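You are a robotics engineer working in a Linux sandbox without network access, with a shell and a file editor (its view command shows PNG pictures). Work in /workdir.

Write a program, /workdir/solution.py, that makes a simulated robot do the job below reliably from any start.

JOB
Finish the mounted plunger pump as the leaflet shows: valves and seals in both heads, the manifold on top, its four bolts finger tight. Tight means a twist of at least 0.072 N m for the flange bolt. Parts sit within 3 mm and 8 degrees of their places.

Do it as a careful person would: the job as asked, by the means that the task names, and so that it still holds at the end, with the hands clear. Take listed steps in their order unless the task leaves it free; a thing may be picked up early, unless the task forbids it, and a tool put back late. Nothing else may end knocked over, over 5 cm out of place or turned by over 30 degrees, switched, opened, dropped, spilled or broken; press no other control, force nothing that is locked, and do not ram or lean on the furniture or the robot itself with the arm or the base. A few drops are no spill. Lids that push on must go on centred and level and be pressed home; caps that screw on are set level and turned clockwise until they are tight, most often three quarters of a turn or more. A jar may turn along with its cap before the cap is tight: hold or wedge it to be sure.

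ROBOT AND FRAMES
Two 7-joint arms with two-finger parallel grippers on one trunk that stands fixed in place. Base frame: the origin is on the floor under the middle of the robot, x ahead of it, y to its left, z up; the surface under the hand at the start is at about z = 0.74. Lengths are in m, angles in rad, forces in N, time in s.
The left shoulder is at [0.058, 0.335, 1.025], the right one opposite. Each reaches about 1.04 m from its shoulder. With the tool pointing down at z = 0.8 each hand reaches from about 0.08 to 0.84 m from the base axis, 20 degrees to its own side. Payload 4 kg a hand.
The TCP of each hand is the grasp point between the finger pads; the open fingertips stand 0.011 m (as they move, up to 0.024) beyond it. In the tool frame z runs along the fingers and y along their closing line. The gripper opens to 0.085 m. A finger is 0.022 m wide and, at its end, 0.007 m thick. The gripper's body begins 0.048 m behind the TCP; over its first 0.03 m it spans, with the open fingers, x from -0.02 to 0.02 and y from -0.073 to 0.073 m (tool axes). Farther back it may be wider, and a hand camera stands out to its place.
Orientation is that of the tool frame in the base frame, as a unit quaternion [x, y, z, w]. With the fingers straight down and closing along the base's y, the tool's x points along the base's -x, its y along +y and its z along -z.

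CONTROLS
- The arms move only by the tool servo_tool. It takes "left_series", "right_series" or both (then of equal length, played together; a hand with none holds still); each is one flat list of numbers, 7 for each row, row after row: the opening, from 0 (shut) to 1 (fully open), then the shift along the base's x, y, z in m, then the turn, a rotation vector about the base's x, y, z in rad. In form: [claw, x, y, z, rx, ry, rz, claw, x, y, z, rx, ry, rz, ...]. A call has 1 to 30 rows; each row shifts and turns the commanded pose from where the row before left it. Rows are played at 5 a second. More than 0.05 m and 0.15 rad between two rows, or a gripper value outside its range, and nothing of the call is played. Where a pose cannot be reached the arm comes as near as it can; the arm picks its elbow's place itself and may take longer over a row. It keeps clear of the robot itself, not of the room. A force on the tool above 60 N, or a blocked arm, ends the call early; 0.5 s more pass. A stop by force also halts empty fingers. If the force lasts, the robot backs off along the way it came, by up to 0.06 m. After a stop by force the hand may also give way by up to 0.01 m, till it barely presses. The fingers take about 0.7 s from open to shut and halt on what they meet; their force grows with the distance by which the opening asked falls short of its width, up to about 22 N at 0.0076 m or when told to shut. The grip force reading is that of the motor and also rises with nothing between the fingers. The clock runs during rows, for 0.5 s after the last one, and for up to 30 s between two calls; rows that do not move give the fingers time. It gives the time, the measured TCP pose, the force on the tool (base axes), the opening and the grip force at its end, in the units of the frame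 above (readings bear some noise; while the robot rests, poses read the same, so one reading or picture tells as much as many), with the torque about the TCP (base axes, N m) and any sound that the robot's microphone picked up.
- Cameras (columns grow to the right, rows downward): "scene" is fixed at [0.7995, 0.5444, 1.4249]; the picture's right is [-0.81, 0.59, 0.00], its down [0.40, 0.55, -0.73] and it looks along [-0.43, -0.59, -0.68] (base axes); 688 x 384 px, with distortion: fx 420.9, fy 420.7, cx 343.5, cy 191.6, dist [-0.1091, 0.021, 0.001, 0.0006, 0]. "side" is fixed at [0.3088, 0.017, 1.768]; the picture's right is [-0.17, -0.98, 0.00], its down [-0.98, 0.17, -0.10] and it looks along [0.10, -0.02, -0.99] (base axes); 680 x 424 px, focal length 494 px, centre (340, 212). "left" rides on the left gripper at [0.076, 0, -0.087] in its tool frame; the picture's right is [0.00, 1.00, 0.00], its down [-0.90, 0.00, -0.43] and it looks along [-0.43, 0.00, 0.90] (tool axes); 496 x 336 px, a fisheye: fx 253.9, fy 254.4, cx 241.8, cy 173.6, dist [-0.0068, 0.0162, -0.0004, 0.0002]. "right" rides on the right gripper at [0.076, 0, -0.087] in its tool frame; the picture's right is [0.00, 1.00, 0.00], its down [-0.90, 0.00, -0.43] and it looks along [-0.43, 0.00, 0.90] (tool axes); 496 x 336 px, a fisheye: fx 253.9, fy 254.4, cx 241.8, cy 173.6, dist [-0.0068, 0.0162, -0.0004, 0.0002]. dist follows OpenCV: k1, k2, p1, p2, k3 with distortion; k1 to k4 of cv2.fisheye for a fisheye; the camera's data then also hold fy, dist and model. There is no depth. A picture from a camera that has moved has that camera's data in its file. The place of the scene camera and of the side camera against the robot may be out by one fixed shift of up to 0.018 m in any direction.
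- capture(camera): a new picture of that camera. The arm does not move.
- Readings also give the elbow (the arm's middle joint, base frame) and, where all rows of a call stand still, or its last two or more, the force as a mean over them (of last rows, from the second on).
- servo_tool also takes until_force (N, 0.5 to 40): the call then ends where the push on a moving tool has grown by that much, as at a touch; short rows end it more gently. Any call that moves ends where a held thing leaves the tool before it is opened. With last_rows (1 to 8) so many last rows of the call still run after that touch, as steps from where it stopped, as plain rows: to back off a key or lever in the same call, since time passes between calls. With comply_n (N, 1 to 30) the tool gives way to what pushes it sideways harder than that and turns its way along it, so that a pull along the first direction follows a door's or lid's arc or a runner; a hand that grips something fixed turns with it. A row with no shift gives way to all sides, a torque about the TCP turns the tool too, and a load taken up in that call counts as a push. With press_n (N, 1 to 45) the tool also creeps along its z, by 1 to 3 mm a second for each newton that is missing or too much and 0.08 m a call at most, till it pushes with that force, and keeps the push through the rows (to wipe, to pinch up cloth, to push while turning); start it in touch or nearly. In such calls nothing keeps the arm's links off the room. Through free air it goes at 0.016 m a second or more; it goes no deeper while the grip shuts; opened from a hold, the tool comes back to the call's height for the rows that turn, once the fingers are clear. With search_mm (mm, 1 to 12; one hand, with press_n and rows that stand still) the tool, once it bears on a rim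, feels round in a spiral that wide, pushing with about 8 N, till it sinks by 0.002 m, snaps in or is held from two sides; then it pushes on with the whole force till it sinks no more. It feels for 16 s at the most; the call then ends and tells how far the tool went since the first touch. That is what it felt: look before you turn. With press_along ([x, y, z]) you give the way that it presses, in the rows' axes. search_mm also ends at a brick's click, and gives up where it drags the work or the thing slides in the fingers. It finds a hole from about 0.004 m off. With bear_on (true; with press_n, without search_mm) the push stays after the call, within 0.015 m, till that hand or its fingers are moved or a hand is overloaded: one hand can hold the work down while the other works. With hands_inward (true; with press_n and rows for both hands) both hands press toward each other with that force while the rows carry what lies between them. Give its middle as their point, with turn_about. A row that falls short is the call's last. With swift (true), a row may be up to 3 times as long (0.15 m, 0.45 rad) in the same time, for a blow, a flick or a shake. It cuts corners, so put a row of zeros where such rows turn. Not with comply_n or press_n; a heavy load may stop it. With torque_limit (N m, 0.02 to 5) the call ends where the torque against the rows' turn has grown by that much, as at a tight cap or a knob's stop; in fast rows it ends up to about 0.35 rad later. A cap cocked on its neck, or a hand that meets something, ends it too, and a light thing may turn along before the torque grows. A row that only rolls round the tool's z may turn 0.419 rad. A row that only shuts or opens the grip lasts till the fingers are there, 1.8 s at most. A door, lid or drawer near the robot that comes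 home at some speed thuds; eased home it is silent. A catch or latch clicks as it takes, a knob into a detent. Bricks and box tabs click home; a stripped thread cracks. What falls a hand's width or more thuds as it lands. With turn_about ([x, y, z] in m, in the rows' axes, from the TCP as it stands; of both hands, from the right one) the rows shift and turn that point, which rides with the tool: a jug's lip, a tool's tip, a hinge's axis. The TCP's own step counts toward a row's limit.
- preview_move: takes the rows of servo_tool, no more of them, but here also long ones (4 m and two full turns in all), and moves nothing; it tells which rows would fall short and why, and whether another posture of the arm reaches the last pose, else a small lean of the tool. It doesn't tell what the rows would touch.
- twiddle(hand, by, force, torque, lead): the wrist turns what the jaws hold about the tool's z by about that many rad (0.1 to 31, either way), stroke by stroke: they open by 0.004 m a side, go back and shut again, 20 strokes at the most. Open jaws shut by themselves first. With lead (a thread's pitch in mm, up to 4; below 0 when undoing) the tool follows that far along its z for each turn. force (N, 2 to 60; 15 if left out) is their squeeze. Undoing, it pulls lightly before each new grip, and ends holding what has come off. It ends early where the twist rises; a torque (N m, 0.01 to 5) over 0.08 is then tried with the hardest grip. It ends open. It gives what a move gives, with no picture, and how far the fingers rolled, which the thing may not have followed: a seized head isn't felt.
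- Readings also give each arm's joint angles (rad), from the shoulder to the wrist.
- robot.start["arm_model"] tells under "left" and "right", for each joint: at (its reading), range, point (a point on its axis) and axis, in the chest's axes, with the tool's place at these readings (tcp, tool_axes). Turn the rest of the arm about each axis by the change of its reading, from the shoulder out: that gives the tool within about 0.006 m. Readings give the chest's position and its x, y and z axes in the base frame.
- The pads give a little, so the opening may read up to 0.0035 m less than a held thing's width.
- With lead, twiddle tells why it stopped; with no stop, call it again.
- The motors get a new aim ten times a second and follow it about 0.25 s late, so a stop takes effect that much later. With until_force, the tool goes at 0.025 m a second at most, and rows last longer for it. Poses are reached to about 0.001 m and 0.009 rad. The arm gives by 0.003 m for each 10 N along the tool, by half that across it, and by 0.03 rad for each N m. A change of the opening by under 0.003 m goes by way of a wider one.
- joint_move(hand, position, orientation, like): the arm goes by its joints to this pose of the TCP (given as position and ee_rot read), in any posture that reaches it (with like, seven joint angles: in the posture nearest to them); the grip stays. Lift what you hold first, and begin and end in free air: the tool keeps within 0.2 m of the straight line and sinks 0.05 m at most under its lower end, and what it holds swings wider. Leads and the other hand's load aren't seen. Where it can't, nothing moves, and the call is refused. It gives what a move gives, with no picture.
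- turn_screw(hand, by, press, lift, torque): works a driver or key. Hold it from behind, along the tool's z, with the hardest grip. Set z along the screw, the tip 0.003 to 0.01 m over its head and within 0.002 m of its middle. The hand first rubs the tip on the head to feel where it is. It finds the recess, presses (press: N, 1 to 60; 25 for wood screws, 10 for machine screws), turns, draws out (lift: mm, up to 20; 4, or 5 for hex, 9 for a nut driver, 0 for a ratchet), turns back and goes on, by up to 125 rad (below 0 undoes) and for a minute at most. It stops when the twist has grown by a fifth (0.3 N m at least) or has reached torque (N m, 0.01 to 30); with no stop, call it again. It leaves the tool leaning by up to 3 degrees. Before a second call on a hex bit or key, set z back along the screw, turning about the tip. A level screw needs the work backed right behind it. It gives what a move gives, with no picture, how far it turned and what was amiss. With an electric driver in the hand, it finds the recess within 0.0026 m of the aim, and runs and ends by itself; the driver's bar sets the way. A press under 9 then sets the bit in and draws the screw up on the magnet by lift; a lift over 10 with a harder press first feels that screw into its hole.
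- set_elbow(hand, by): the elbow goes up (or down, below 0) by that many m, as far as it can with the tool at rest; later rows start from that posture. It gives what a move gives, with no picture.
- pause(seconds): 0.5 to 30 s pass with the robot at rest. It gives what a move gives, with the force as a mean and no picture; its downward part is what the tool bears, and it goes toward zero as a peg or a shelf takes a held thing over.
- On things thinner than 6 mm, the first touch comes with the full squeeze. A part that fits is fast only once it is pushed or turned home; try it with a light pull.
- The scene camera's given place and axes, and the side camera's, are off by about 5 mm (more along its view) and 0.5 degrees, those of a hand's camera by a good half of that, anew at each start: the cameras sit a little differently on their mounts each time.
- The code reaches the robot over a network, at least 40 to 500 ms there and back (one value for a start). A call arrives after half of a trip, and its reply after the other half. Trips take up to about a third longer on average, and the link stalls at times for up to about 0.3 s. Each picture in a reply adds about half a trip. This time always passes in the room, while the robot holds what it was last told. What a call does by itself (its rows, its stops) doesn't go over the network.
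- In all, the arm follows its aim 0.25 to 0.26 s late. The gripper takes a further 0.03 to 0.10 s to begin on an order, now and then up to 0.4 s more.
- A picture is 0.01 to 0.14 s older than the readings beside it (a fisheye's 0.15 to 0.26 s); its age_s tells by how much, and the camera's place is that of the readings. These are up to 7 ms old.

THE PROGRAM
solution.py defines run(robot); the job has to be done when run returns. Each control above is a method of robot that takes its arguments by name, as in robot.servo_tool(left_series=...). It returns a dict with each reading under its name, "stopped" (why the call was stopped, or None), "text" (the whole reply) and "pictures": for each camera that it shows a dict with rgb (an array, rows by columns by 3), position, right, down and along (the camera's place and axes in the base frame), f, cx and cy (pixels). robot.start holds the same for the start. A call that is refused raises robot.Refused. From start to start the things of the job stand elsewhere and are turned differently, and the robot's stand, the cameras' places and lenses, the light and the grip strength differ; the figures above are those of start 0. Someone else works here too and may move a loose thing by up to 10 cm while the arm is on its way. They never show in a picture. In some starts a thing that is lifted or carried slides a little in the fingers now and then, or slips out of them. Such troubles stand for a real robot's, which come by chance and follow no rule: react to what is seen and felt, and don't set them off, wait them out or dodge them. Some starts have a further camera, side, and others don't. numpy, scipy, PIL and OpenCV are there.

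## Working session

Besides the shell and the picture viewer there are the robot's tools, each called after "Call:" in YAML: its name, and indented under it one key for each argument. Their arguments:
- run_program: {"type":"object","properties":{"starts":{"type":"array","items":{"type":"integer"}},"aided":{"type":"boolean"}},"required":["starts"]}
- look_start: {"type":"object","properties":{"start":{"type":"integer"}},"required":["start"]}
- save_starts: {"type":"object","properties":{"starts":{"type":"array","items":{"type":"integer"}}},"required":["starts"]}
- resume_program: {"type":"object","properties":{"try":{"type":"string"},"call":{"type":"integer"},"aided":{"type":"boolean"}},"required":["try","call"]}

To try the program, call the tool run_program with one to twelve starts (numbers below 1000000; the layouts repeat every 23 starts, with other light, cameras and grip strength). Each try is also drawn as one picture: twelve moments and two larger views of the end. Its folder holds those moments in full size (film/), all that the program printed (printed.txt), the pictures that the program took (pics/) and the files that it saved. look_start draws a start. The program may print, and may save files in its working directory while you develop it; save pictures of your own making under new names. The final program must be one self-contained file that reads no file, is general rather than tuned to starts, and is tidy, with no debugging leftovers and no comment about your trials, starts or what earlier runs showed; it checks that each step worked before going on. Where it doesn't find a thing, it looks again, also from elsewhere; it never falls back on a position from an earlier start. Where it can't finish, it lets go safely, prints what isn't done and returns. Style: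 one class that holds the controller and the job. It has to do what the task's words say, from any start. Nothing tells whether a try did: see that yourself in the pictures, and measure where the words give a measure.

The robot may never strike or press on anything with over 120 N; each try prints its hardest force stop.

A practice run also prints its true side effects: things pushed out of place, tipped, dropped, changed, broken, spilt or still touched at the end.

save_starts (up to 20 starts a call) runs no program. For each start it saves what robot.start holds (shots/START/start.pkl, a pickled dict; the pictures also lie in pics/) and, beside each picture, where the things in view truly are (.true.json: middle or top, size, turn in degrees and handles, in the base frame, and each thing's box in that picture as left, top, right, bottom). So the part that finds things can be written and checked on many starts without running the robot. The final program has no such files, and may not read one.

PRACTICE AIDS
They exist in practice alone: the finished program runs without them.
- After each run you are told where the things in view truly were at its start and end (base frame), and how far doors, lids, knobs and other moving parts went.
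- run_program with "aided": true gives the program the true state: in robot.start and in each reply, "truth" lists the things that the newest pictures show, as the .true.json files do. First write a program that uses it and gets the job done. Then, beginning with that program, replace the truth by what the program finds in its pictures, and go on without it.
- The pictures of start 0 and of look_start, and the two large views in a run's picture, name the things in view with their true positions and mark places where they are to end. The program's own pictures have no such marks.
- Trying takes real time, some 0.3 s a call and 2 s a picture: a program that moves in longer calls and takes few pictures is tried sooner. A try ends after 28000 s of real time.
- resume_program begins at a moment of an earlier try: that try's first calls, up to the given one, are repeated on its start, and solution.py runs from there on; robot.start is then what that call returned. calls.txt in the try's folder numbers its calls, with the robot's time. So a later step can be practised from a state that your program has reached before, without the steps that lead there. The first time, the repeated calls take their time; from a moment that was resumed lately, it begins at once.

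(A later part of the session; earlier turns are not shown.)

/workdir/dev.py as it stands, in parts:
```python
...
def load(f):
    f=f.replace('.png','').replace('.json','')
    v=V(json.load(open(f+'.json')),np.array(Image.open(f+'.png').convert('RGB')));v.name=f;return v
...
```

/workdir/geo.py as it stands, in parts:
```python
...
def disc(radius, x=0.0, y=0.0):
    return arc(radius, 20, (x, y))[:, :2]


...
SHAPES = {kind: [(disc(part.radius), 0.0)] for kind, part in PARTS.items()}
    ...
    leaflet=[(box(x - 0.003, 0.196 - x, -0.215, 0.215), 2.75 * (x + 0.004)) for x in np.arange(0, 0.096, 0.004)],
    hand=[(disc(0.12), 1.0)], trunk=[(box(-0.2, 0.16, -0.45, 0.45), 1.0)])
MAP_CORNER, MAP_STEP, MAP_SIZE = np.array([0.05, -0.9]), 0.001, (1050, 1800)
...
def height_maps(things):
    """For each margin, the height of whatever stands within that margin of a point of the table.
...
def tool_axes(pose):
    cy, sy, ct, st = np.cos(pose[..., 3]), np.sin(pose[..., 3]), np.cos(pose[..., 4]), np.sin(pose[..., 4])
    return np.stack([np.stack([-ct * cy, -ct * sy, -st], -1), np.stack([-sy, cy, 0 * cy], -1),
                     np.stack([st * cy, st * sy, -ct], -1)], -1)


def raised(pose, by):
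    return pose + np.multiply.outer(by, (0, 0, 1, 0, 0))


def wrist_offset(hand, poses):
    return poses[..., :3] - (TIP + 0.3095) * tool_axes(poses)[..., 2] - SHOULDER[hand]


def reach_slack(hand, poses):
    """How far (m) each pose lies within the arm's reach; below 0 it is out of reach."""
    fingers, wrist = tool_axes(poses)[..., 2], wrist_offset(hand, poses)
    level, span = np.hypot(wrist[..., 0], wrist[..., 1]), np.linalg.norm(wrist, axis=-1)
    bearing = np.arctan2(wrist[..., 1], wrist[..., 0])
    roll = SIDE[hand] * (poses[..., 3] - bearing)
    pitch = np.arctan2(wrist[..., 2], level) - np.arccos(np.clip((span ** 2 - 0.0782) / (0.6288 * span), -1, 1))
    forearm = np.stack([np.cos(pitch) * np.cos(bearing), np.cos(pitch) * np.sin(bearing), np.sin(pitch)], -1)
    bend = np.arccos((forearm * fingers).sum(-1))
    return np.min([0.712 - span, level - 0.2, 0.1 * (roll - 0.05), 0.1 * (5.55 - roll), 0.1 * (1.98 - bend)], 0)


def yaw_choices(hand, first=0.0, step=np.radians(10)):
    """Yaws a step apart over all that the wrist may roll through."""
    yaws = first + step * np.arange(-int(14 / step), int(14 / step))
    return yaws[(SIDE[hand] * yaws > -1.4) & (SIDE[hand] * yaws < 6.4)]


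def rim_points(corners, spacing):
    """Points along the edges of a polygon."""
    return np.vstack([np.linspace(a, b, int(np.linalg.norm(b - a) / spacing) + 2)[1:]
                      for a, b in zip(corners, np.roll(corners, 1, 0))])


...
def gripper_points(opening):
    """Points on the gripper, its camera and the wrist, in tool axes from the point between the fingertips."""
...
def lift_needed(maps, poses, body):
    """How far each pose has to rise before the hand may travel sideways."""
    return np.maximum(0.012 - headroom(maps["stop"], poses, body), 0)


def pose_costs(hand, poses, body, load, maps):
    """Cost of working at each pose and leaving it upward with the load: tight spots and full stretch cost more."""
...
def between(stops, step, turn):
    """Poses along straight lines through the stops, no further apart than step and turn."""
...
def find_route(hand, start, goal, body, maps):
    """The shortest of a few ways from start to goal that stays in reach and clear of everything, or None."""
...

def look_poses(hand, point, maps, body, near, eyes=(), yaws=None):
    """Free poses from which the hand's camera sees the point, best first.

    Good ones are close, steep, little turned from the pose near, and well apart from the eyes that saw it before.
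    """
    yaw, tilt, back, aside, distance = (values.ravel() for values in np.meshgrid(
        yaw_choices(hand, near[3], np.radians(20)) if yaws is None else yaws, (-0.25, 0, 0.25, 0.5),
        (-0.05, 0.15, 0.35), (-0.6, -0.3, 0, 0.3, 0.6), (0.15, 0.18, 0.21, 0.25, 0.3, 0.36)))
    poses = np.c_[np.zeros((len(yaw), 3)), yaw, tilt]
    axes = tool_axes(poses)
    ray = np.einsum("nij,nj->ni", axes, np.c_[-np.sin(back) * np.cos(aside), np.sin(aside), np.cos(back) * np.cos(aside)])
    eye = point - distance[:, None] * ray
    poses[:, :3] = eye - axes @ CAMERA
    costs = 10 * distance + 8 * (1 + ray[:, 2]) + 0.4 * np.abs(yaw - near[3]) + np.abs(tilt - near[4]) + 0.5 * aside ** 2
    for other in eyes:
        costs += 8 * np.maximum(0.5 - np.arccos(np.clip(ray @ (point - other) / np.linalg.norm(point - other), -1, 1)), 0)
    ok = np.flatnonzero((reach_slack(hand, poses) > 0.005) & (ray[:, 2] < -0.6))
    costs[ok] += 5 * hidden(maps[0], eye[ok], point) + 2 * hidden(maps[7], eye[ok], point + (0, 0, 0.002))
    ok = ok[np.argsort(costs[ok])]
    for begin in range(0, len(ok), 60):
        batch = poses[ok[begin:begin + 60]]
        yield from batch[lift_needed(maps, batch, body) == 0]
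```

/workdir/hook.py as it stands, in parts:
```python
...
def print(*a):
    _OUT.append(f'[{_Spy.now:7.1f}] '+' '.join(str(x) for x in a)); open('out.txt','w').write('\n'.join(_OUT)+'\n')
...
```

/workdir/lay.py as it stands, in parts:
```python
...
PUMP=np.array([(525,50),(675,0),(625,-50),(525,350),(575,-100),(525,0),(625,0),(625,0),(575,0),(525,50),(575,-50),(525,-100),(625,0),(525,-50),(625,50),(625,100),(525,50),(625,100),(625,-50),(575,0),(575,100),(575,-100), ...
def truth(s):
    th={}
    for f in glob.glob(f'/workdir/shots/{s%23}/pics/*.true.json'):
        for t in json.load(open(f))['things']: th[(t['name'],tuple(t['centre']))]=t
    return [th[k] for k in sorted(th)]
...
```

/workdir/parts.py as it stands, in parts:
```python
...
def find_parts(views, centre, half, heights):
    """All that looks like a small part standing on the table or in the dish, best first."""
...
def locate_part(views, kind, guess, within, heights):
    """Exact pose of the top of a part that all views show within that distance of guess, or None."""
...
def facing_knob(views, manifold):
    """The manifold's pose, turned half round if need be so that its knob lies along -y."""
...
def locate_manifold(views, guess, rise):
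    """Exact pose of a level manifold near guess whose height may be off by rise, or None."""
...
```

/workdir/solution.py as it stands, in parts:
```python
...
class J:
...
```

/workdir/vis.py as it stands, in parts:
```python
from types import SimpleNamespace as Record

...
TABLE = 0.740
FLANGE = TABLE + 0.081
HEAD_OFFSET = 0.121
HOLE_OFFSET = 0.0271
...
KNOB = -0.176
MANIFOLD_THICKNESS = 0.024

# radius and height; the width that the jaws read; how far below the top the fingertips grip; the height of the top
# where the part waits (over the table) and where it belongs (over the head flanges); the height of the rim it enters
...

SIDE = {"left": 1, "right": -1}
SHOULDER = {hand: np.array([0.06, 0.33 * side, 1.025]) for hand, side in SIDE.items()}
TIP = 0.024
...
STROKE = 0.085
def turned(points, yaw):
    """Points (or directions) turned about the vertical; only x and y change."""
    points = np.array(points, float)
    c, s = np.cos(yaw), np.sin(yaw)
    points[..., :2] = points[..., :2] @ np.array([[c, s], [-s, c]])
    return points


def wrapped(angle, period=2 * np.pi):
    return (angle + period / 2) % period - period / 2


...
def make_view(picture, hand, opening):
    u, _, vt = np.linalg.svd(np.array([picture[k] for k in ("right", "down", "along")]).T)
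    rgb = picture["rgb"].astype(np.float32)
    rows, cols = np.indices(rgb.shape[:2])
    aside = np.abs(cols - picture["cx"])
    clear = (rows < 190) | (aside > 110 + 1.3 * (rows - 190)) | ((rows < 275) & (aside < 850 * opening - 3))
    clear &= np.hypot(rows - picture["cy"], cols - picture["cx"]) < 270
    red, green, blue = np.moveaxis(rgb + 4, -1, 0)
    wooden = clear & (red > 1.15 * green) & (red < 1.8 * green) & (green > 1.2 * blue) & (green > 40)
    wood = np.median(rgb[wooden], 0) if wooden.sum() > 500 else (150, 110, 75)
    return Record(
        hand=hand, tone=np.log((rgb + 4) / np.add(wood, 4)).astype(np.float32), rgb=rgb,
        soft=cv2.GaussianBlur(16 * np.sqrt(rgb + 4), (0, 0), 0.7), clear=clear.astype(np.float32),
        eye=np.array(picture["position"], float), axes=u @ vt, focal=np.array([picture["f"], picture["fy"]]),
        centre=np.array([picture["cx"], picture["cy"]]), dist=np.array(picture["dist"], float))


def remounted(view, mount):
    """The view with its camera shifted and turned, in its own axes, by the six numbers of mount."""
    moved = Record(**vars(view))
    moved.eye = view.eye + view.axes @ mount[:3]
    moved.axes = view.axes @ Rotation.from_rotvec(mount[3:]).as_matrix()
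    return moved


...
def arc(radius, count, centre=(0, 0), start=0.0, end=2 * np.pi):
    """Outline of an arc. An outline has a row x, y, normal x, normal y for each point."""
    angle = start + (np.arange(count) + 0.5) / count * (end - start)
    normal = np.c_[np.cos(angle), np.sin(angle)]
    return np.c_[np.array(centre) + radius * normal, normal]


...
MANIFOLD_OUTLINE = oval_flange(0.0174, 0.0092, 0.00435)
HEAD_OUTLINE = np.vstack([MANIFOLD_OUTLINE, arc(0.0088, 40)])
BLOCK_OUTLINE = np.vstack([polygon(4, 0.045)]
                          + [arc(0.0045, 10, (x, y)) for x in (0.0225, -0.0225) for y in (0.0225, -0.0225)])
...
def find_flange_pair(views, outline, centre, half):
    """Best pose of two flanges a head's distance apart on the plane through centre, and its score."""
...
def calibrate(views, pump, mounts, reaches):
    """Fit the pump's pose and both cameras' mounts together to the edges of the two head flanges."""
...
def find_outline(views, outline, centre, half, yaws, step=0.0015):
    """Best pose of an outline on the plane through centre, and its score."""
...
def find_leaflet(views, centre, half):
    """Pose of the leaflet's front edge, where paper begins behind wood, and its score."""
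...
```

View /tmp/a.png

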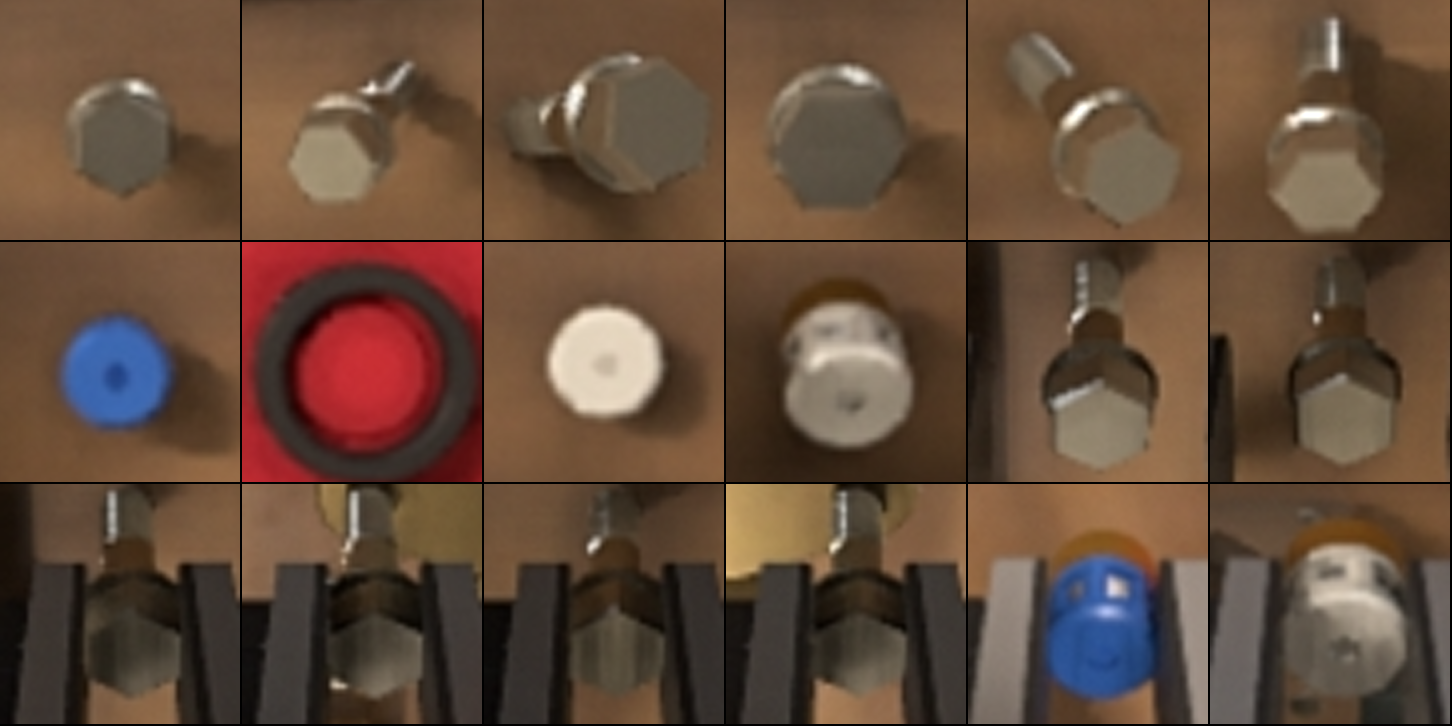

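```bash
cd /workdir; python3 - <<'EOF'
s=open('vis.py').read()
a=s.index('# radius and height');b=s.index('SIDE = {')
s=s[:a]+'''# Sizes of the things to fit. width: between the jaws; depth: of the fingertips below the top; rest: height of the top
# over the table; seat and rim: heights of the top, and of the rim that it enters, over the head flanges;
# step: between the yaws at which it can be gripped.
PARTS = {
    "blue": Record(radius=0.0074, height=0.020, width=0.0148, depth=0.010, rest=0.020, seat=-0.008, rim=0.0, step=5),
    "white": Record(radius=0.0084, height=0.019, width=0.0168, depth=0.0095, rest=0.019, seat=0.011, rim=0.0, step=5),
    "seal": Record(radius=0.0124, height=0.005, width=0.025, depth=0.0055, rest=0.016, seat=0.005, rim=0.011, step=5),
    "bolt": Record(radius=0.0072, height=0.042, width=0.0133, depth=0.011, rest=0.042, seat=0.041, rim=0.024, step=60),
}
MANIFOLD = Record(height=0.024, width=0.015, depth=0.014, rest=0.024, seat=0.024, rim=0.011, step=360, balance=-0.038)
SIZES = {**PARTS, "manifold": MANIFOLD}
PITCH = 0.00125
THREAD = 0.008
TWIST = 0.15

'''+s[b:]
s=s.replace('MANIFOLD_THICKNESS = 0.024\n','').replace('from types import','from itertools import product\nfrom types import')
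open('vis.py','w').write(s)
s=open('geo.py').read()
s=s.replace('''    hand=[(disc(0.12), 1.0)], trunk''','''    trunk''')
s=s.replace('''    return np.min([0.712 - span, level - 0.2, 0.1 * (roll - 0.05), 0.1 * (5.55 - roll), 0.1 * (1.98 - bend)], 0)''','''    across = np.minimum(SIDE[hand] * poses[..., 1], SIDE[hand] * (wrist[..., 1] + SHOULDER[hand][1]))
    return np.min([0.712 - span, level - 0.2, across + 0.27,
                   0.1 * (roll - 0.05), 0.1 * (5.55 - roll), 0.1 * (1.98 - bend)], 0)''')
s=s.replace('''    """How far (m) each pose lies within the arm's reach; below 0 it is out of reach."""''','''    """How far (m) each pose lies within the arm's reach and away from the other, parked arm; below 0 it does not."""''')
s=s.replace('''def yaw_choices(hand, first=0.0, step=np.radians(10)):
    """Yaws a step apart over all that the wrist may roll through."""
    yaws = first + step * np.arange(-int(14 / step), int(14 / step))
''','''def yaw_choices(hand, first, degrees):
    """Yaws so many degrees apart over all that the wrist may roll through."""
    yaws = wrapped(first) + np.radians(np.arange(-720, 721, degrees))
''').replace('yaw_choices(hand, near[3], np.radians(20)) if yaws is None else yaws','yaw_choices(hand, near[3], 20)').replace('def look_poses(hand, point, maps, body, near, eyes=(), yaws=None):','def look_poses(hand, point, maps, body, near, eyes, farther):').replace('''(-0.6, -0.3, 0, 0.3, 0.6), (0.15, 0.18, 0.21, 0.25, 0.3, 0.36)))''','''(-0.6, -0.3, 0, 0.3, 0.6), farther + np.array([0.15, 0.18, 0.21, 0.25, 0.3, 0.36])))''')
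s+='''

# ---------------------------------------------------------------- grips
# A grip tells how a hand holds an upright thing: the hand's tilt, its turn against the thing, the offset of the
# fingertips from the thing's middle along the hand's heading, their depth below its top, and the opening to come with.

def grip_poses(top, grip, yaws):
    yaws = np.atleast_1d(yaws)
    return np.c_[top[0] + grip.offset * np.cos(yaws), top[1] + grip.offset * np.sin(yaws),
                 np.full(len(yaws), top[2] - grip.depth), yaws, np.full(len(yaws), grip.tilt)]


def load_points(kind, grip):
    """Points on the underside of a held thing, in tool axes from the point between the fingertips."""
    outline = np.vstack([rim_points(outline, 0.008) for outline, _ in SHAPES[kind]])
    pose = grip_poses(np.zeros(3), grip, grip.turn)[0]
    return (np.c_[outline, np.full(len(outline), -SIZES[kind].height)] - pose[:3]) @ tool_axes(pose)


def grip_choices(kind, hands):
    """All grips of a kind of thing, the most natural first."""
    size = SIZES[kind]
    if kind == "manifold":
        holds = [(side * np.pi / 2, side * (size.balance + off), size.depth, 60 * abs(off))
                 for side in (1, -1) for off in (0, 0.012, -0.012, 0.024, -0.024)]
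    else:
        holds = [(0.0, off, depth, 200 * abs(off) + 300 * (size.depth - depth))
                 for off in (0, 0.005, -0.005) for depth in {size.depth, min(size.depth, 0.006)}]
    tilts = np.radians([0, 8, -8, 15, -15, 22, -22, 30, -30, 38, -38, 45, -45])
    grips = [Record(hand=hand, tilt=tilt, turn=turn, offset=offset, depth=depth, opening=size.width + 2 * gap,
                    cost=cost + 5 * abs(tilt) + 150 * (0.007 - gap))
             for hand, tilt, gap, (turn, offset, depth, cost) in product(hands, tilts, (0.007, 0.004), holds)]
    return sorted(grips, key=lambda grip: grip.cost)


def pick_poses(thing, grip, maps):
    """Poses at which the grip can be taken, and their costs."""
    poses = grip_poses(thing.pose, grip, yaw_choices(grip.hand, thing.pose[3] + grip.turn, SIZES[thing.kind].step))
    return poses, pose_costs(grip.hand, poses, gripper_points(grip.opening), load_points(thing.kind, grip), maps)


def seat_poses(seat, grip, maps):
    """Poses at which the held thing is in its seat, or as deep as the fingertips allow, and their costs."""
    size = SIZES[seat.kind]
    poses = grip_poses(seat.pose, grip, yaw_choices(grip.hand, seat.pose[3] + grip.turn, 10 if size.step < 360 else 360))
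    poses[:, 2] = np.maximum(poses[:, 2], FLANGE + 0.001 + 0.011 * abs(np.sin(grip.tilt)))
    return poses, pose_costs(grip.hand, poses, gripper_points(size.width + 0.006), load_points(seat.kind, grip), maps)


def plan_carry(thing, seat, maps, poses_now):
    """The cheapest grip with which one of the hands takes the thing to the seat, with the pose to take it at."""
    best = Record(cost=np.inf)
    for grip in grip_choices(thing.kind, poses_now):
        if grip.cost >= best.cost:
            break
        picks, pick_costs = pick_poses(thing, grip, maps)
        if pick_costs.min() == np.inf:
            continue
        seats, seat_costs = seat_poses(seat, grip, maps)
        way = poses_now[grip.hand] - picks
        pick_costs += 0.1 * np.abs(way[:, 3]) + np.linalg.norm(way[:, :3], axis=1)
        costs = grip.cost + pick_costs + (seat_costs + 0.1 * np.abs(seats[:, 3] - picks[:, 3:4])).min(1)
        if costs.min() < best.cost:
            best = Record(cost=costs.min(), thing=thing, grip=grip, pose=picks[costs.argmin()])
    return best


def plan_strokes(bolt, maps):
    """The hand, the pose to begin each stroke at, and the stroke (whole flats, clockwise) for turning a bolt."""
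    best = Record(cost=np.inf)
    for hand in SIDE:
        yaws = yaw_choices(hand, bolt.pose[3], 10)
        poses = grip_poses(bolt.pose, Record(offset=0.0, depth=0.0065, tilt=0.0), yaws)
        costs = pose_costs(hand, poses, gripper_points(PARTS["bolt"].width + 0.009), np.zeros((0, 3)), maps)
        for first, flats in product(np.flatnonzero(np.abs(wrapped(yaws - bolt.pose[3], np.pi / 3)) < 0.01), (3, 2, 1)):
            if first >= 6 * flats:
                cost = costs[first - 6 * flats:first + 1].max() + 3 / flats + abs(bolt.pose[1] - SHOULDER[hand][1])
                cost += 0.02 * abs(yaws[first])
                if cost < best.cost:
                    best = Record(cost=cost, hand=hand, pose=poses[first], stroke=flats * np.pi / 3)
    return best
'''
open('geo.py','w').write(s)
EOF
cat > job.py <<'EOF'


# ---------------------------------------------------------------- the job

NEEDED = {"blue": 2, "white": 2, "seal": 2, "bolt": 4}
NAMES = {"blue": "blue suction valve", "white": "white delivery valve", "seal": "port seal",
         "manifold": "manifold", "bolt": "flange bolt"}
WORK_CENTRE, WORK_HALF = (0.55, 0.0), (0.32, 0.7)
ATTEMPTS = 4


class PumpJob:
    """Finishes the plunger pump with the two hands and their cameras."""

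    def __init__(self, robot):
        self.robot = robot
        self.state = dict(robot.start)
        self.opening = dict.fromkeys(SIDE, STROKE)
        self.mounts = {hand: np.zeros(6) for hand in SIDE}
        self.load = dict.fromkeys(SIDE, np.zeros((0, 3)))
        self.active = "right"
        self.pump = None
        self.fixed = [Record(kind="trunk", pose=np.array([0, 0, TABLE, 0]))]
        self.loose = []
        self.fitted = []

    # ---- moving

    def call(self, control, **arguments):
        try:
            reply = getattr(self.robot, control)(**arguments)
        except self.robot.Refused as refusal:
            raise RuntimeError(f"{control} was refused: {refusal}") from refusal
        self.state.update(reply)
        return reply

    def pose(self, hand):
        axes = Rotation.from_quat(self.state[f"{hand}_ee_rot"]).as_matrix()
        pose = np.r_[self.state[f"{hand}_position"] + TIP * axes[:, 2],
                     np.arctan2(-axes[0, 1], axes[1, 1]), np.arctan2(-axes[2, 0], -axes[2, 2])]
        wrist = wrist_offset(hand, pose)
        middle = np.arctan2(wrist[1], wrist[0]) + 2.8 * SIDE[hand]
        pose[3] = middle + wrapped(pose[3] - middle)
        return pose

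    def rows(self, hand, path):
        axes = tool_axes(path)
        points = np.vstack([self.state[f"{hand}_position"], path[:, :3] - TIP * axes[..., 2]])
        turns = Rotation.concatenate([Rotation.from_quat(self.state[f"{hand}_ee_rot"]), Rotation.from_matrix(axes)])
        return np.c_[np.full(len(path), self.opening[hand] / STROKE), np.diff(points, axis=0),
                     (turns[1:] * turns[:-1].inv()).as_rotvec()]

    def move(self, stops, step=0.04, **options):
        """Take each hand along straight lines through its stops. Returns why it ended early, or None."""
        while any(len(ahead) for ahead in stops.values()):
            paths = {hand: np.vstack(between([self.pose(hand), *ahead], step, 0.135))
                     for hand, ahead in stops.items() if len(ahead)}
            played = np.arange(min(max(map(len, paths.values())), 30))
            series = {f"{hand}_series": self.rows(hand, path[np.minimum(played, len(path) - 1)]).ravel().tolist()
                      for hand, path in paths.items()}
            stopped = self.call("servo_tool", **series, **options)["stopped"]
            if stopped:
                return stopped
            stops = {hand: path[30:] for hand, path in paths.items()}
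        return None

    def glide(self, stops):
        """Move through free air, coming to rest at each stop, and check that the hands arrive."""
        stopped = self.move({hand: np.repeat(ahead, 3, axis=0) for hand, ahead in stops.items()})
        for hand, ahead in stops.items():
            if stopped or np.linalg.norm((self.pose(hand) - ahead[-1])[:3]) > 0.008:
                raise RuntimeError(f"the {hand} hand did not arrive ({stopped or 'out of reach'})")

    def feel(self, hand, goal, force):
        """Go slowly to goal or till the hand meets that force. Returns how far above goal it ends."""
        self.move({hand: [goal, goal]}, step=0.005, until_force=force)
        return self.pose(hand)[2] - goal[2]

    def still(self, hand, rows, **options):
        return self.call("servo_tool", **{f"{hand}_series": [self.opening[hand] / STROKE, 0, 0, 0, 0, 0, 0] * rows},
                         **options)

    def set_opening(self, hand, opening):
        self.opening[hand] = opening
        self.still(hand, 1)
        return self.state[f"{hand}_grip_width"]

    def roll(self, hand, opening, by, step, **options):
        """Set the opening, then turn the upright hand by that yaw. Returns the yaw turned and why it ended early."""
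        self.opening[hand] = opening
        before, count = self.pose(hand), int(abs(by) / step) + 1
        rows = np.zeros((count + 1, 7))
        rows[:, 0], rows[1:, 4:] = opening / STROKE, -by / count * tool_axes(before)[:, 2]
        stopped = self.call("servo_tool", **{f"{hand}_series": rows.ravel().tolist()}, **options)["stopped"]
        return self.pose(hand)[3] - before[3], stopped

    def maps(self, *left_out):
        return height_maps([thing for thing in self.fixed + self.loose + self.fitted
                            if not any(thing is other for other in left_out)])

    def body(self, hand):
        opening = max(self.opening[hand], self.state[f"{hand}_grip_width"])
        return np.vstack([gripper_points(opening), self.load[hand]])

    def above(self, hand, pose, maps):
        """The lowest pose over this one from which the hand may travel."""
        return raised(pose, lift_needed(maps, pose, self.body(hand))[0])

    def route(self, hand, goal, maps):
        here = self.pose(hand)
        start = self.above(hand, here, maps)
        stops = find_route(hand, start, goal, self.body(hand), maps)
        return stops if stops is None or start[2] == here[2] else [start, *stops]

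    def travel(self, hand, goal, maps):
        if hand != self.active:
            self.park(self.active)
            self.active = hand
        stops = self.route(hand, goal, maps)
        if stops is None:
            raise RuntimeError(f"the {hand} hand finds no free way")
        self.glide({hand: stops or [goal]})

    def park(self, hand):
        self.active = hand
        here = self.pose(hand)
        self.travel(hand, np.array([0.32, 0.45 * SIDE[hand], 0.98, SIDE[hand] * np.clip(SIDE[hand] * here[3], 0.9, 4), 0]),
                    self.maps())

    # ---- looking

    def capture(self, hand):
        picture = self.call("capture", camera=hand)["pictures"][hand]
        return make_view(picture, hand, self.state[f"{hand}_grip_width"])

    def mounted(self, views):
        return [remounted(view, self.mounts[view.hand]) for view in views]

    def look(self, hand, point, maps, yaw=None, eyes=(), farther=0.0):
        """A picture of the point, taken near that yaw if possible and away from those eyes."""
        near = self.pose(hand)
        near[3:] = near[3] if yaw is None else yaw, 0
        for pose, _ in zip(look_poses(hand, point[:3], maps, self.body(hand), near, eyes, farther), range(6)):
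            if self.route(hand, pose, maps) is not None:
                self.travel(hand, pose, maps)
                return self.capture(hand)
        raise RuntimeError(f"the {hand} hand finds no place to look from")

    def look_twice(self, hand, point, maps, yaw=None):
        first = self.look(hand, point, maps, yaw)
        return self.mounted([first, self.look(hand, point, maps, yaw, [first.eye])])

    def overview(self, stations):
        """Pictures from high above; a station gives x and the y of the left and of the right hand."""
        views = []
        for x, *sideways in stations:
            goals = {}
            for hand, y in zip(SIDE, sideways):
                self.opening[hand] = 0.034
                bearing = np.arctan2(y - SHOULDER[hand][1], x - SHOULDER[hand][0])
                goals[hand] = [np.array([x, y, 1.026, SIDE[hand] * max(SIDE[hand] * bearing + 0.15, 0), 0])]
            self.glide(goals)
            views += [self.capture(hand) for hand in SIDE]
        return views

    def nearer_hand(self, point):
        return "left" if point[1] > 0 else "right"

    def on_pump(self, x, y, height=0.0):
        return self.pump.pose + np.r_[turned([x, y, height], self.pump.pose[3]), 0]

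    def find_pump(self, views):
        """Find the pump in the overview; returns whether it was there."""
        pose, score = max((find_flange_pair([view for view in views if view.hand == hand], HEAD_OUTLINE,
                                            (*WORK_CENTRE, FLANGE), WORK_HALF) for hand in SIDE), key=lambda f: f[1])
        print('pump', pose.round(4), round(score, 2))
        if score < 0.22:
            return False
        pose, self.mounts, _ = calibrate(views, pose, self.mounts, (5, 4, 3, 2, 1.5))
        self.pump = Record(kind="pump", pose=pose)
        self.fixed.append(self.pump)
        pose, score = find_leaflet(self.mounted(views), (*WORK_CENTRE, TABLE), WORK_HALF)
        print('leaflet', pose.round(4), round(score, 2))
        if score > 0.4:
            self.fixed.append(Record(kind="leaflet", pose=pose))
        return True

    def measure_pump(self, views):
        """Look at the heads from near, with each hand turned several ways, to fix the pump and the cameras."""
        close, maps = [], self.maps()
        for hand, side in SIDE.items():
            head, eyes = self.on_pump(0, side * HEAD_OFFSET), []
            for yaw in (0.5, 1.8, 3.1, 3.1, 1.8):
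                close.append(self.look(hand, head, maps, side * yaw, eyes[-2:]))
                eyes.append(close[-1].eye)
        self.pump.pose, self.mounts, found = calibrate(views + close, self.pump.pose, self.mounts, (8, 6, 4, 3, 2, 1.5))
        print('pump', self.pump.pose.round(4), [(m * 1000).round(1) for m in self.mounts.values()], [int(f.mean() * 100) for f in found])
        return close

    def read_table(self, views):
        """List the loose things that the views show; returns whether all that is still needed is among them."""
        views = self.mounted(views)
        self.loose = []
        for kind, outline, top, yaws in (("block", BLOCK_OUTLINE, 0.028, np.radians(np.arange(-45, 45, 3))),
                                         ("dish", arc(0.083, 120), 0.013, [0.0])):
            pose, score = find_outline(views, outline, (*WORK_CENTRE, TABLE + top), WORK_HALF, yaws)
            print(kind, pose.round(4), round(score, 2))
            if score > 0.3:
                self.loose.append(Record(kind=kind, pose=pose))
        if not self.count(self.fitted, "manifold"):
            pose, score = find_flange_pair(views, MANIFOLD_OUTLINE, (*WORK_CENTRE, TABLE + MANIFOLD.rest), WORK_HALF)
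            print('manifold', pose.round(4), round(score, 2))
            if score > 0.22:
                self.loose.append(Record(kind="manifold", pose=facing_knob(views, pose), score=score))
        parts = find_parts(views, WORK_CENTRE, WORK_HALF, self.maps()[0])
        print('parts', *[f'{p.kind} {p.pose[:2].round(3)} {p.score:.2f}' for p in parts[:14]])
        self.loose += [part for part in parts if part.score > 0.5]
        return all(self.count(self.loose + self.fitted, kind) >= count for kind, count in {**NEEDED, "manifold": 1}.items())

    @staticmethod
    def count(things, kind):
        return sum(thing.kind == kind for thing in things)

    def survey(self):
        """Find everything on the table, looking from more places as long as something is missing."""
        if self.pump is not None:
            self.park(self.active)
        views = self.overview([(0.5, 0.33, -0.11), (0.36, 0.33, -0.11), (0.36, 0.11, -0.33),
                               (0.5, 0.11, -0.33), (0.64, 0.11, -0.33), (0.64, 0.33, -0.11)])
        outer = [(0.58, 0.52, -0.52), (0.45, 0.55, -0.55), (0.32, 0.55, -0.55)]
        if self.pump is None:
            if not self.find_pump(views) and not self.find_pump(views + self.overview(outer)):
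                raise RuntimeError("the pump was not found")
            views += self.measure_pump(views)
        if self.read_table(views):
            return
        maps = self.maps()
        for side in (-1, 1):
            for x, y in ((0.07, 0.08), (0, 0.18), (-0.06, 0.12), (-0.13, 0.07)):
                spot = self.on_pump(x, side * y, -0.07)
                views.append(self.look(self.nearer_hand(spot), spot, maps, farther=0.08))
        if self.read_table(views):
            return
        self.park(self.active)
        self.read_table(views + self.overview(outer))

    def locate(self, hand, thing, yaw):
        """Look at a loose thing from near and correct its pose, and that of the parts around it."""
        maps = self.maps(thing)
        if thing.kind == "manifold":
            ends = [thing.pose[:3] + turned([0, side * HEAD_OFFSET, 0], thing.pose[3]) for side in (1, -1)]
            views = self.mounted([self.look(hand, end, maps, yaw, farther=0.03) for end in ends])
            pose = locate_manifold(views, thing.pose, 0.0003)
        else:
            views = self.look_twice(hand, thing.pose, maps, yaw)
            pose = locate_part(views, thing.kind, thing.pose, 0.012, maps[0])
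        print('located', thing.kind, None if pose is None else pose.round(4))
        if pose is None:
            raise RuntimeError(f"the {NAMES[thing.kind]} is not where it was")
        thing.pose = pose

    # ---- fitting

    def plan(self, things, seat):
        poses = {hand: self.pose(hand) for hand in SIDE}
        best = min((plan_carry(thing, seat, self.maps(thing), poses) for thing in things),
                   key=lambda plan: plan.cost, default=Record(cost=np.inf))
        if best.cost == np.inf:
            raise RuntimeError(f"no {NAMES[seat.kind]} can be reached")
        print('plan', best.thing.kind, round(best.cost, 2), best.pose.round(3), {k: v if isinstance(v, str) else round(float(v), 3) for k, v in vars(best.grip).items()})
        return best

    def pick(self, plan):
        thing, hand, maps = plan.thing, plan.grip.hand, self.maps(plan.thing)
        self.opening[hand] = plan.grip.opening
        self.travel(hand, self.above(hand, plan.pose, self.maps()), maps)
        views = self.mounted([self.capture(hand)])
        if thing.kind in PARTS:
            pose = locate_part(views, thing.kind, thing.pose, 0.004, maps[0])
            print('hover', None if pose is None else ((pose - thing.pose) * 1000).round(1))
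        if self.feel(hand, plan.pose, 4) > 0.002:
            raise RuntimeError(f"the fingers met something on the way to the {NAMES[thing.kind]}")
        print('at pick', ((self.pose(hand) - plan.pose) * 1000).round(1))
        width = self.set_opening(hand, 0.0)
        print('width', width)
        if abs(width - SIZES[thing.kind].width) > 0.003:
            raise RuntimeError(f"the {NAMES[thing.kind]} is not between the fingers")
        self.loose = [other for other in self.loose if other is not thing]
        self.load[hand] = load_points(thing.kind, plan.grip)
        self.capture(hand)

    def insert(self, seat, grip):
        hand, size, maps = grip.hand, SIZES[seat.kind], self.maps()
        poses, costs = seat_poses(seat, grip, maps)
        goal = poses[np.argmin(costs + 0.1 * np.abs(poses[:, 3] - self.pose(hand)[3]))]
        self.travel(hand, self.above(hand, goal, maps), maps)
        self.capture(hand)
        if abs(self.state[f"{hand}_grip_width"] - size.width) > 0.003:
            raise RuntimeError(f"the {NAMES[seat.kind]} slipped out of the fingers")
        short = self.feel(hand, goal, 4)
        print('insert', ((self.pose(hand) - goal) * 1000).round(1))
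        for search in (3, 6):
            if short > 0.002:
                r = self.still(hand, 3, press_n=4, search_mm=search, press_along=[0, 0, -1])
                short = self.pose(hand)[2] - goal[2]
                print('search', ((self.pose(hand) - goal) * 1000).round(1), r['stopped'])
        self.capture(hand)
        if short > 0.003:
            raise RuntimeError(f"the {NAMES[seat.kind]} does not go in")
        self.release(hand, size.width + 0.006)

    def release(self, hand, opening):
        self.set_opening(hand, opening)
        self.load[hand] = np.zeros((0, 3))

    def is_seated(self, hand, seat):
        maps = self.maps()
        self.fitted.append(seat)
        if seat.kind == "manifold":
            ends = [self.on_pump(0, side * HEAD_OFFSET, MANIFOLD.seat) for side in (1, -1)]
            views = sum((self.look_twice(self.nearer_hand(end), end, self.maps()) for end in ends), [])
            pose = locate_manifold(views, seat.pose, 0.003)
        else:
            views = self.look_twice(hand, np.r_[seat.pose[:2], max(seat.pose[2], FLANGE)], self.maps())
            pose = locate_part(views, seat.kind, seat.pose, 0.004, 0 * maps[0])
        print('seated', seat.kind, None if pose is None else ((pose - seat.pose) * 1000).round(1))
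        if pose is not None and seat.kind == "bolt":
            seat.pose[3] = pose[3]
        return True

    def fit(self, seat):
        for _ in range(ATTEMPTS):
            try:
                plan = self.plan([thing for thing in self.loose if thing.kind == seat.kind], seat)
                self.locate(plan.grip.hand, plan.thing, plan.pose[3])
                plan = self.plan([plan.thing], seat)
                self.pick(plan)
                self.insert(seat, plan.grip)
                if self.is_seated(plan.grip.hand, seat):
                    return
            except RuntimeError as trouble:
                print(f"Trying again: {trouble}.")
                self.release(self.active, 0.034)
            self.survey()
        raise RuntimeError(f"a {NAMES[seat.kind]} is not fitted")

    def tighten(self, bolt):
        maps = self.maps(bolt)
        plan = plan_strokes(bolt, maps)
        if plan.cost == np.inf:
            raise RuntimeError("a bolt cannot be reached")
        hand, opening, total = plan.hand, PARTS["bolt"].width + 0.009, 0.0
        print('strokes', hand, plan.pose.round(3), round(plan.stroke, 2), round(plan.cost, 2))
        self.opening[hand] = opening
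        self.travel(hand, self.above(hand, plan.pose, self.maps()), maps)
        self.feel(hand, plan.pose, 4)
        while total < 50:
            by, stopped = self.roll(hand, 0.0, -plan.stroke, 0.4, torque_limit=TWIST)
            total -= by
            print('stroke', round(by, 2), round(total, 1), self.state[f"{hand}_grip_width"], self.state[f"{hand}_wrist_torque"], self.state[f"{hand}_wrist_force"], ((self.pose(hand) - plan.pose)[:3] * 1000).round(1), stopped)
            if stopped:
                break
            self.roll(hand, opening, -by, 0.4)
            self.move({hand: [raised(plan.pose, -min(PITCH * total / (2 * np.pi), THREAD))]})
        self.release(hand, opening)
        bolt.pose[2] -= THREAD

    def seats(self):
        """All seats in the order of the leaflet."""
        heads = [(0, side * HEAD_OFFSET) for side in (-1, 1)]
        holes = [(x, y) for _, y in heads for x in (HOLE_OFFSET, -HOLE_OFFSET)]
        spots = {"blue": heads, "white": heads, "seal": heads, "manifold": [(0, 0)], "bolt": holes}
        return [Record(kind=kind, pose=self.on_pump(x, y, SIZES[kind].seat)) for kind in spots for x, y in spots[kind]]

    def run(self):
        try:
            self.survey()
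            seats = self.seats()
            for seat in seats:
                self.fit(seat)
            for bolt in seats[-4:]:
                self.tighten(bolt)
            print("The pump is finished.")
        except RuntimeError as trouble:
            print(f"Not finished: {trouble}.")
        self.park(self.active)


def run(robot):
    PumpJob(robot).run()
EOF
cat > mk.sh <<'EOF'
cd /workdir; cat vis.py parts.py geo.py job.py > core.py; cat core.py hook.py > solution.py; python3 -c "import core"
EOF
sh mk.sh; cat > fake.py <<'EOF'
# kinematic stand-in to exercise the planner offline: perception comes from the truth
import sys,time,numpy as np,pickle
import core
from core import *
from lay import truth,PUMP
def world(s):
    T=[Record(kind='pump',pose=np.r_[PUMP[s],FLANGE,0])]
    for t in truth(s):
        n=t['name'];c=np.array(t['centre'][:2]);a=np.radians(t['yaw']);u=np.array([np.cos(a),np.sin(a)]);top=t['foot_top_z'][1]
        k=[k for k in('blue','white','seal','block','bolt','dish','manifold','leaflet') if k in n][0]
        p={'manifold':np.r_[c-.0155*u,.764,a+np.pi/2],'leaflet':np.r_[c-turned([.0965,0],a+np.pi/2),TABLE,a+np.pi/2],'bolt':np.r_[c,top,a+np.pi/6]}.get(k,np.r_[c,top,a])
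        T.append(Record(kind=k,pose=p))
    return T
class Robot:
    Refused=ValueError
    def __init__(s,n):
        s.start={k:v for k,v in pickle.load(open(f'shots/{n}/start.pkl','rb')).items() if k!='pictures'};s.st=dict(s.start);s.t=0;s.held=0.015;s.pics=0
    def servo_tool(s,**k):
        for h in SIDE:
            if h+'_series' in k:
                R=np.reshape(k[h+'_series'],(-1,7));assert len(R)<=30
                for r in R:
                    assert np.linalg.norm(r[1:4])<=.05 and np.linalg.norm(r[4:])<=(.15 if r[1:4].any() else .419),r
                    s.st[h+'_position']=np.add(s.st[h+'_position'],r[1:4]);s.st[h+'_ee_rot']=(Rotation.from_rotvec(r[4:])*Rotation.from_quat(s.st[h+'_ee_rot'])).as_quat()
                s.st[h+'_grip_width']=r[0]*.085 or s.held
        s.t+=.2*len(R)+.8;return dict(s.st,stopped=None)
    def capture(s,camera):
        s.pics+=1;s.t+=.4;A=Rotation.from_quat(s.st[camera+'_ee_rot']).as_matrix()
        return dict(pictures={camera:Record(eye=s.st[camera+'_position']+A@[.076,0,-.087],hand=camera)})
if __name__=='__main__':
  for n in map(int,sys.argv[1:]):
    T=world(n);R=Robot(n);J=PumpJob(R);out=[]
    core.print=lambda *a:out.append(' '.join(map(str,a)))
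    core.make_view=lambda p,*a:p;J.mounted=lambda v:v
    def fp(v): J.pump=T[0];J.fixed+=[t for t in T if t.kind in('pump','leaflet')];return True
    def rt(v):
        if not J.loose and not J.fitted: J.loose=[t for t in T if t.kind not in('pump','leaflet')]
        return True
    J.find_pump=fp;J.read_table=rt;core.calibrate=lambda v,p,m,r:(p,m,[])
    core.locate_part=lambda v,k,g,*a:g;core.locate_manifold=lambda v,g,*a:g
    pk=J.pick
    def pick(p): R.held=SIZES[p.thing.kind].width;return pk(p)
    J.pick=pick;t=time.time()
    try: J.run()
    except RuntimeError as e: out.append('Not ended '+str(e))
    print(n,round(R.t),R.pics,round(time.time()-t),[o for o in out if o.startswith(('Not','Try'))][:2],[o.split()[1][:2]+o.split()[2] for o in out if o.startswith('plan') and float(o.split()[2])>2.5][1::2],[o.split()[-2] for o in out if o.startswith('strokes')],flush=True)
EOF
(python3 fake.py 0 1 2 3 4 5 6 7 8 9 10 11 > /tmp/f1 2>&1 &  python3 fake.py 12 13 14 15 16 17 18 19 20 21 22 >/tmp/f2 2>&1; wait; cat /tmp/f1 /tmp/f2)
```

```text
0 781 112 19 [] [] ['3.14', '3.14', '3.14', '3.14']
1 232 94 18 ['Trying again: no white delivery valve can be reached.', 'Trying again: no white delivery valve can be reached.'] [] []
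2 453 152 45 ['Trying again: no flange bolt can be reached.', 'Trying again: no flange bolt can be reached.'] ['bl2.91', 'bl3.46', 'se2.7', 'bo2.99'] []
3 778 112 33 [] ['bo8.83'] ['3.14', '3.14', '3.14', '3.14']
4 796 112 37 [] ['bo13.86'] ['3.14', '3.14', '3.14', '3.14']
5 803 112 21 [] [] ['3.14', '3.14', '3.14', '3.14']
6 778 112 35 [] ['bo3.02', 'bo12.38'] ['3.14', '3.14', '3.14', '3.14']
7 858 112 32 [] ['se2.6', 'bo2.51'] ['2.09', '3.14', '2.09', '3.14']
8 440 152 40 ['Trying again: no flange bolt can be reached.', 'Trying again: no flange bolt can be reached.'] ['bo14.47'] []
9 784 112 27 [] ['bo2.67'] ['3.14', '3.14', '3.14', '3.14']
10 796 112 24 [] [] ['3.14', '3.14', '3.14', '3.14']
11 799 112 32 [] ['ma4.11'] ['3.14', '3.14', '3.14', '3.14']
12 809 112 33 [] ['bo14.55'] ['3.14', '3.14', '3.14', '3.14']
13 831 112 25 [] [] ['3.14', '3.14', '2.09', '3.14']
14 787 112 29 [] ['ma2.75'] ['3.14', '3.14', '3.14', '3.14']
15 807 112 36 [] ['bo5.69'] ['3.14', '3.14', '3.14', '3.14']
16 791 112 29 [] ['bo2.6'] ['3.14', '3.14', '3.14', '3.14']
17 428 152 34 ['Trying again: no flange bolt can be reached.', 'Trying again: no flange bolt can be reached.'] ['ma2.87'] []
18 449 152 40 ['Trying again: no flange bolt can be reached.', 'Trying again: no flange bolt can be reached.'] ['se2.7'] []
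19 457 152 36 ['Trying again: no flange bolt can be reached.', 'Trying again: no flange bolt can be reached.'] [] []
20 779 112 18 [] [] ['3.14', '3.14', '3.14', '3.14']
21 810 112 33 [] ['bo9.5'] ['3.14', '3.14', '3.14', '3.14']
22 780 112 26 [] ['bo2.68', 'bo3.97'] ['3.14', '3.14', '3.14', '3.14']
```

```bash
cd /workdir; sed -i 's/.astype(np.float32), rgb=rgb,$/.astype(np.float32),/' vis.py; sh mk.sh; grep -n "rgb=rgb" core.py; free -m
```

```text
               total        used        free      shared  buff/cache   available
Mem:            3987         349        3538          13         315        3637
Swap:              0           0           0
```

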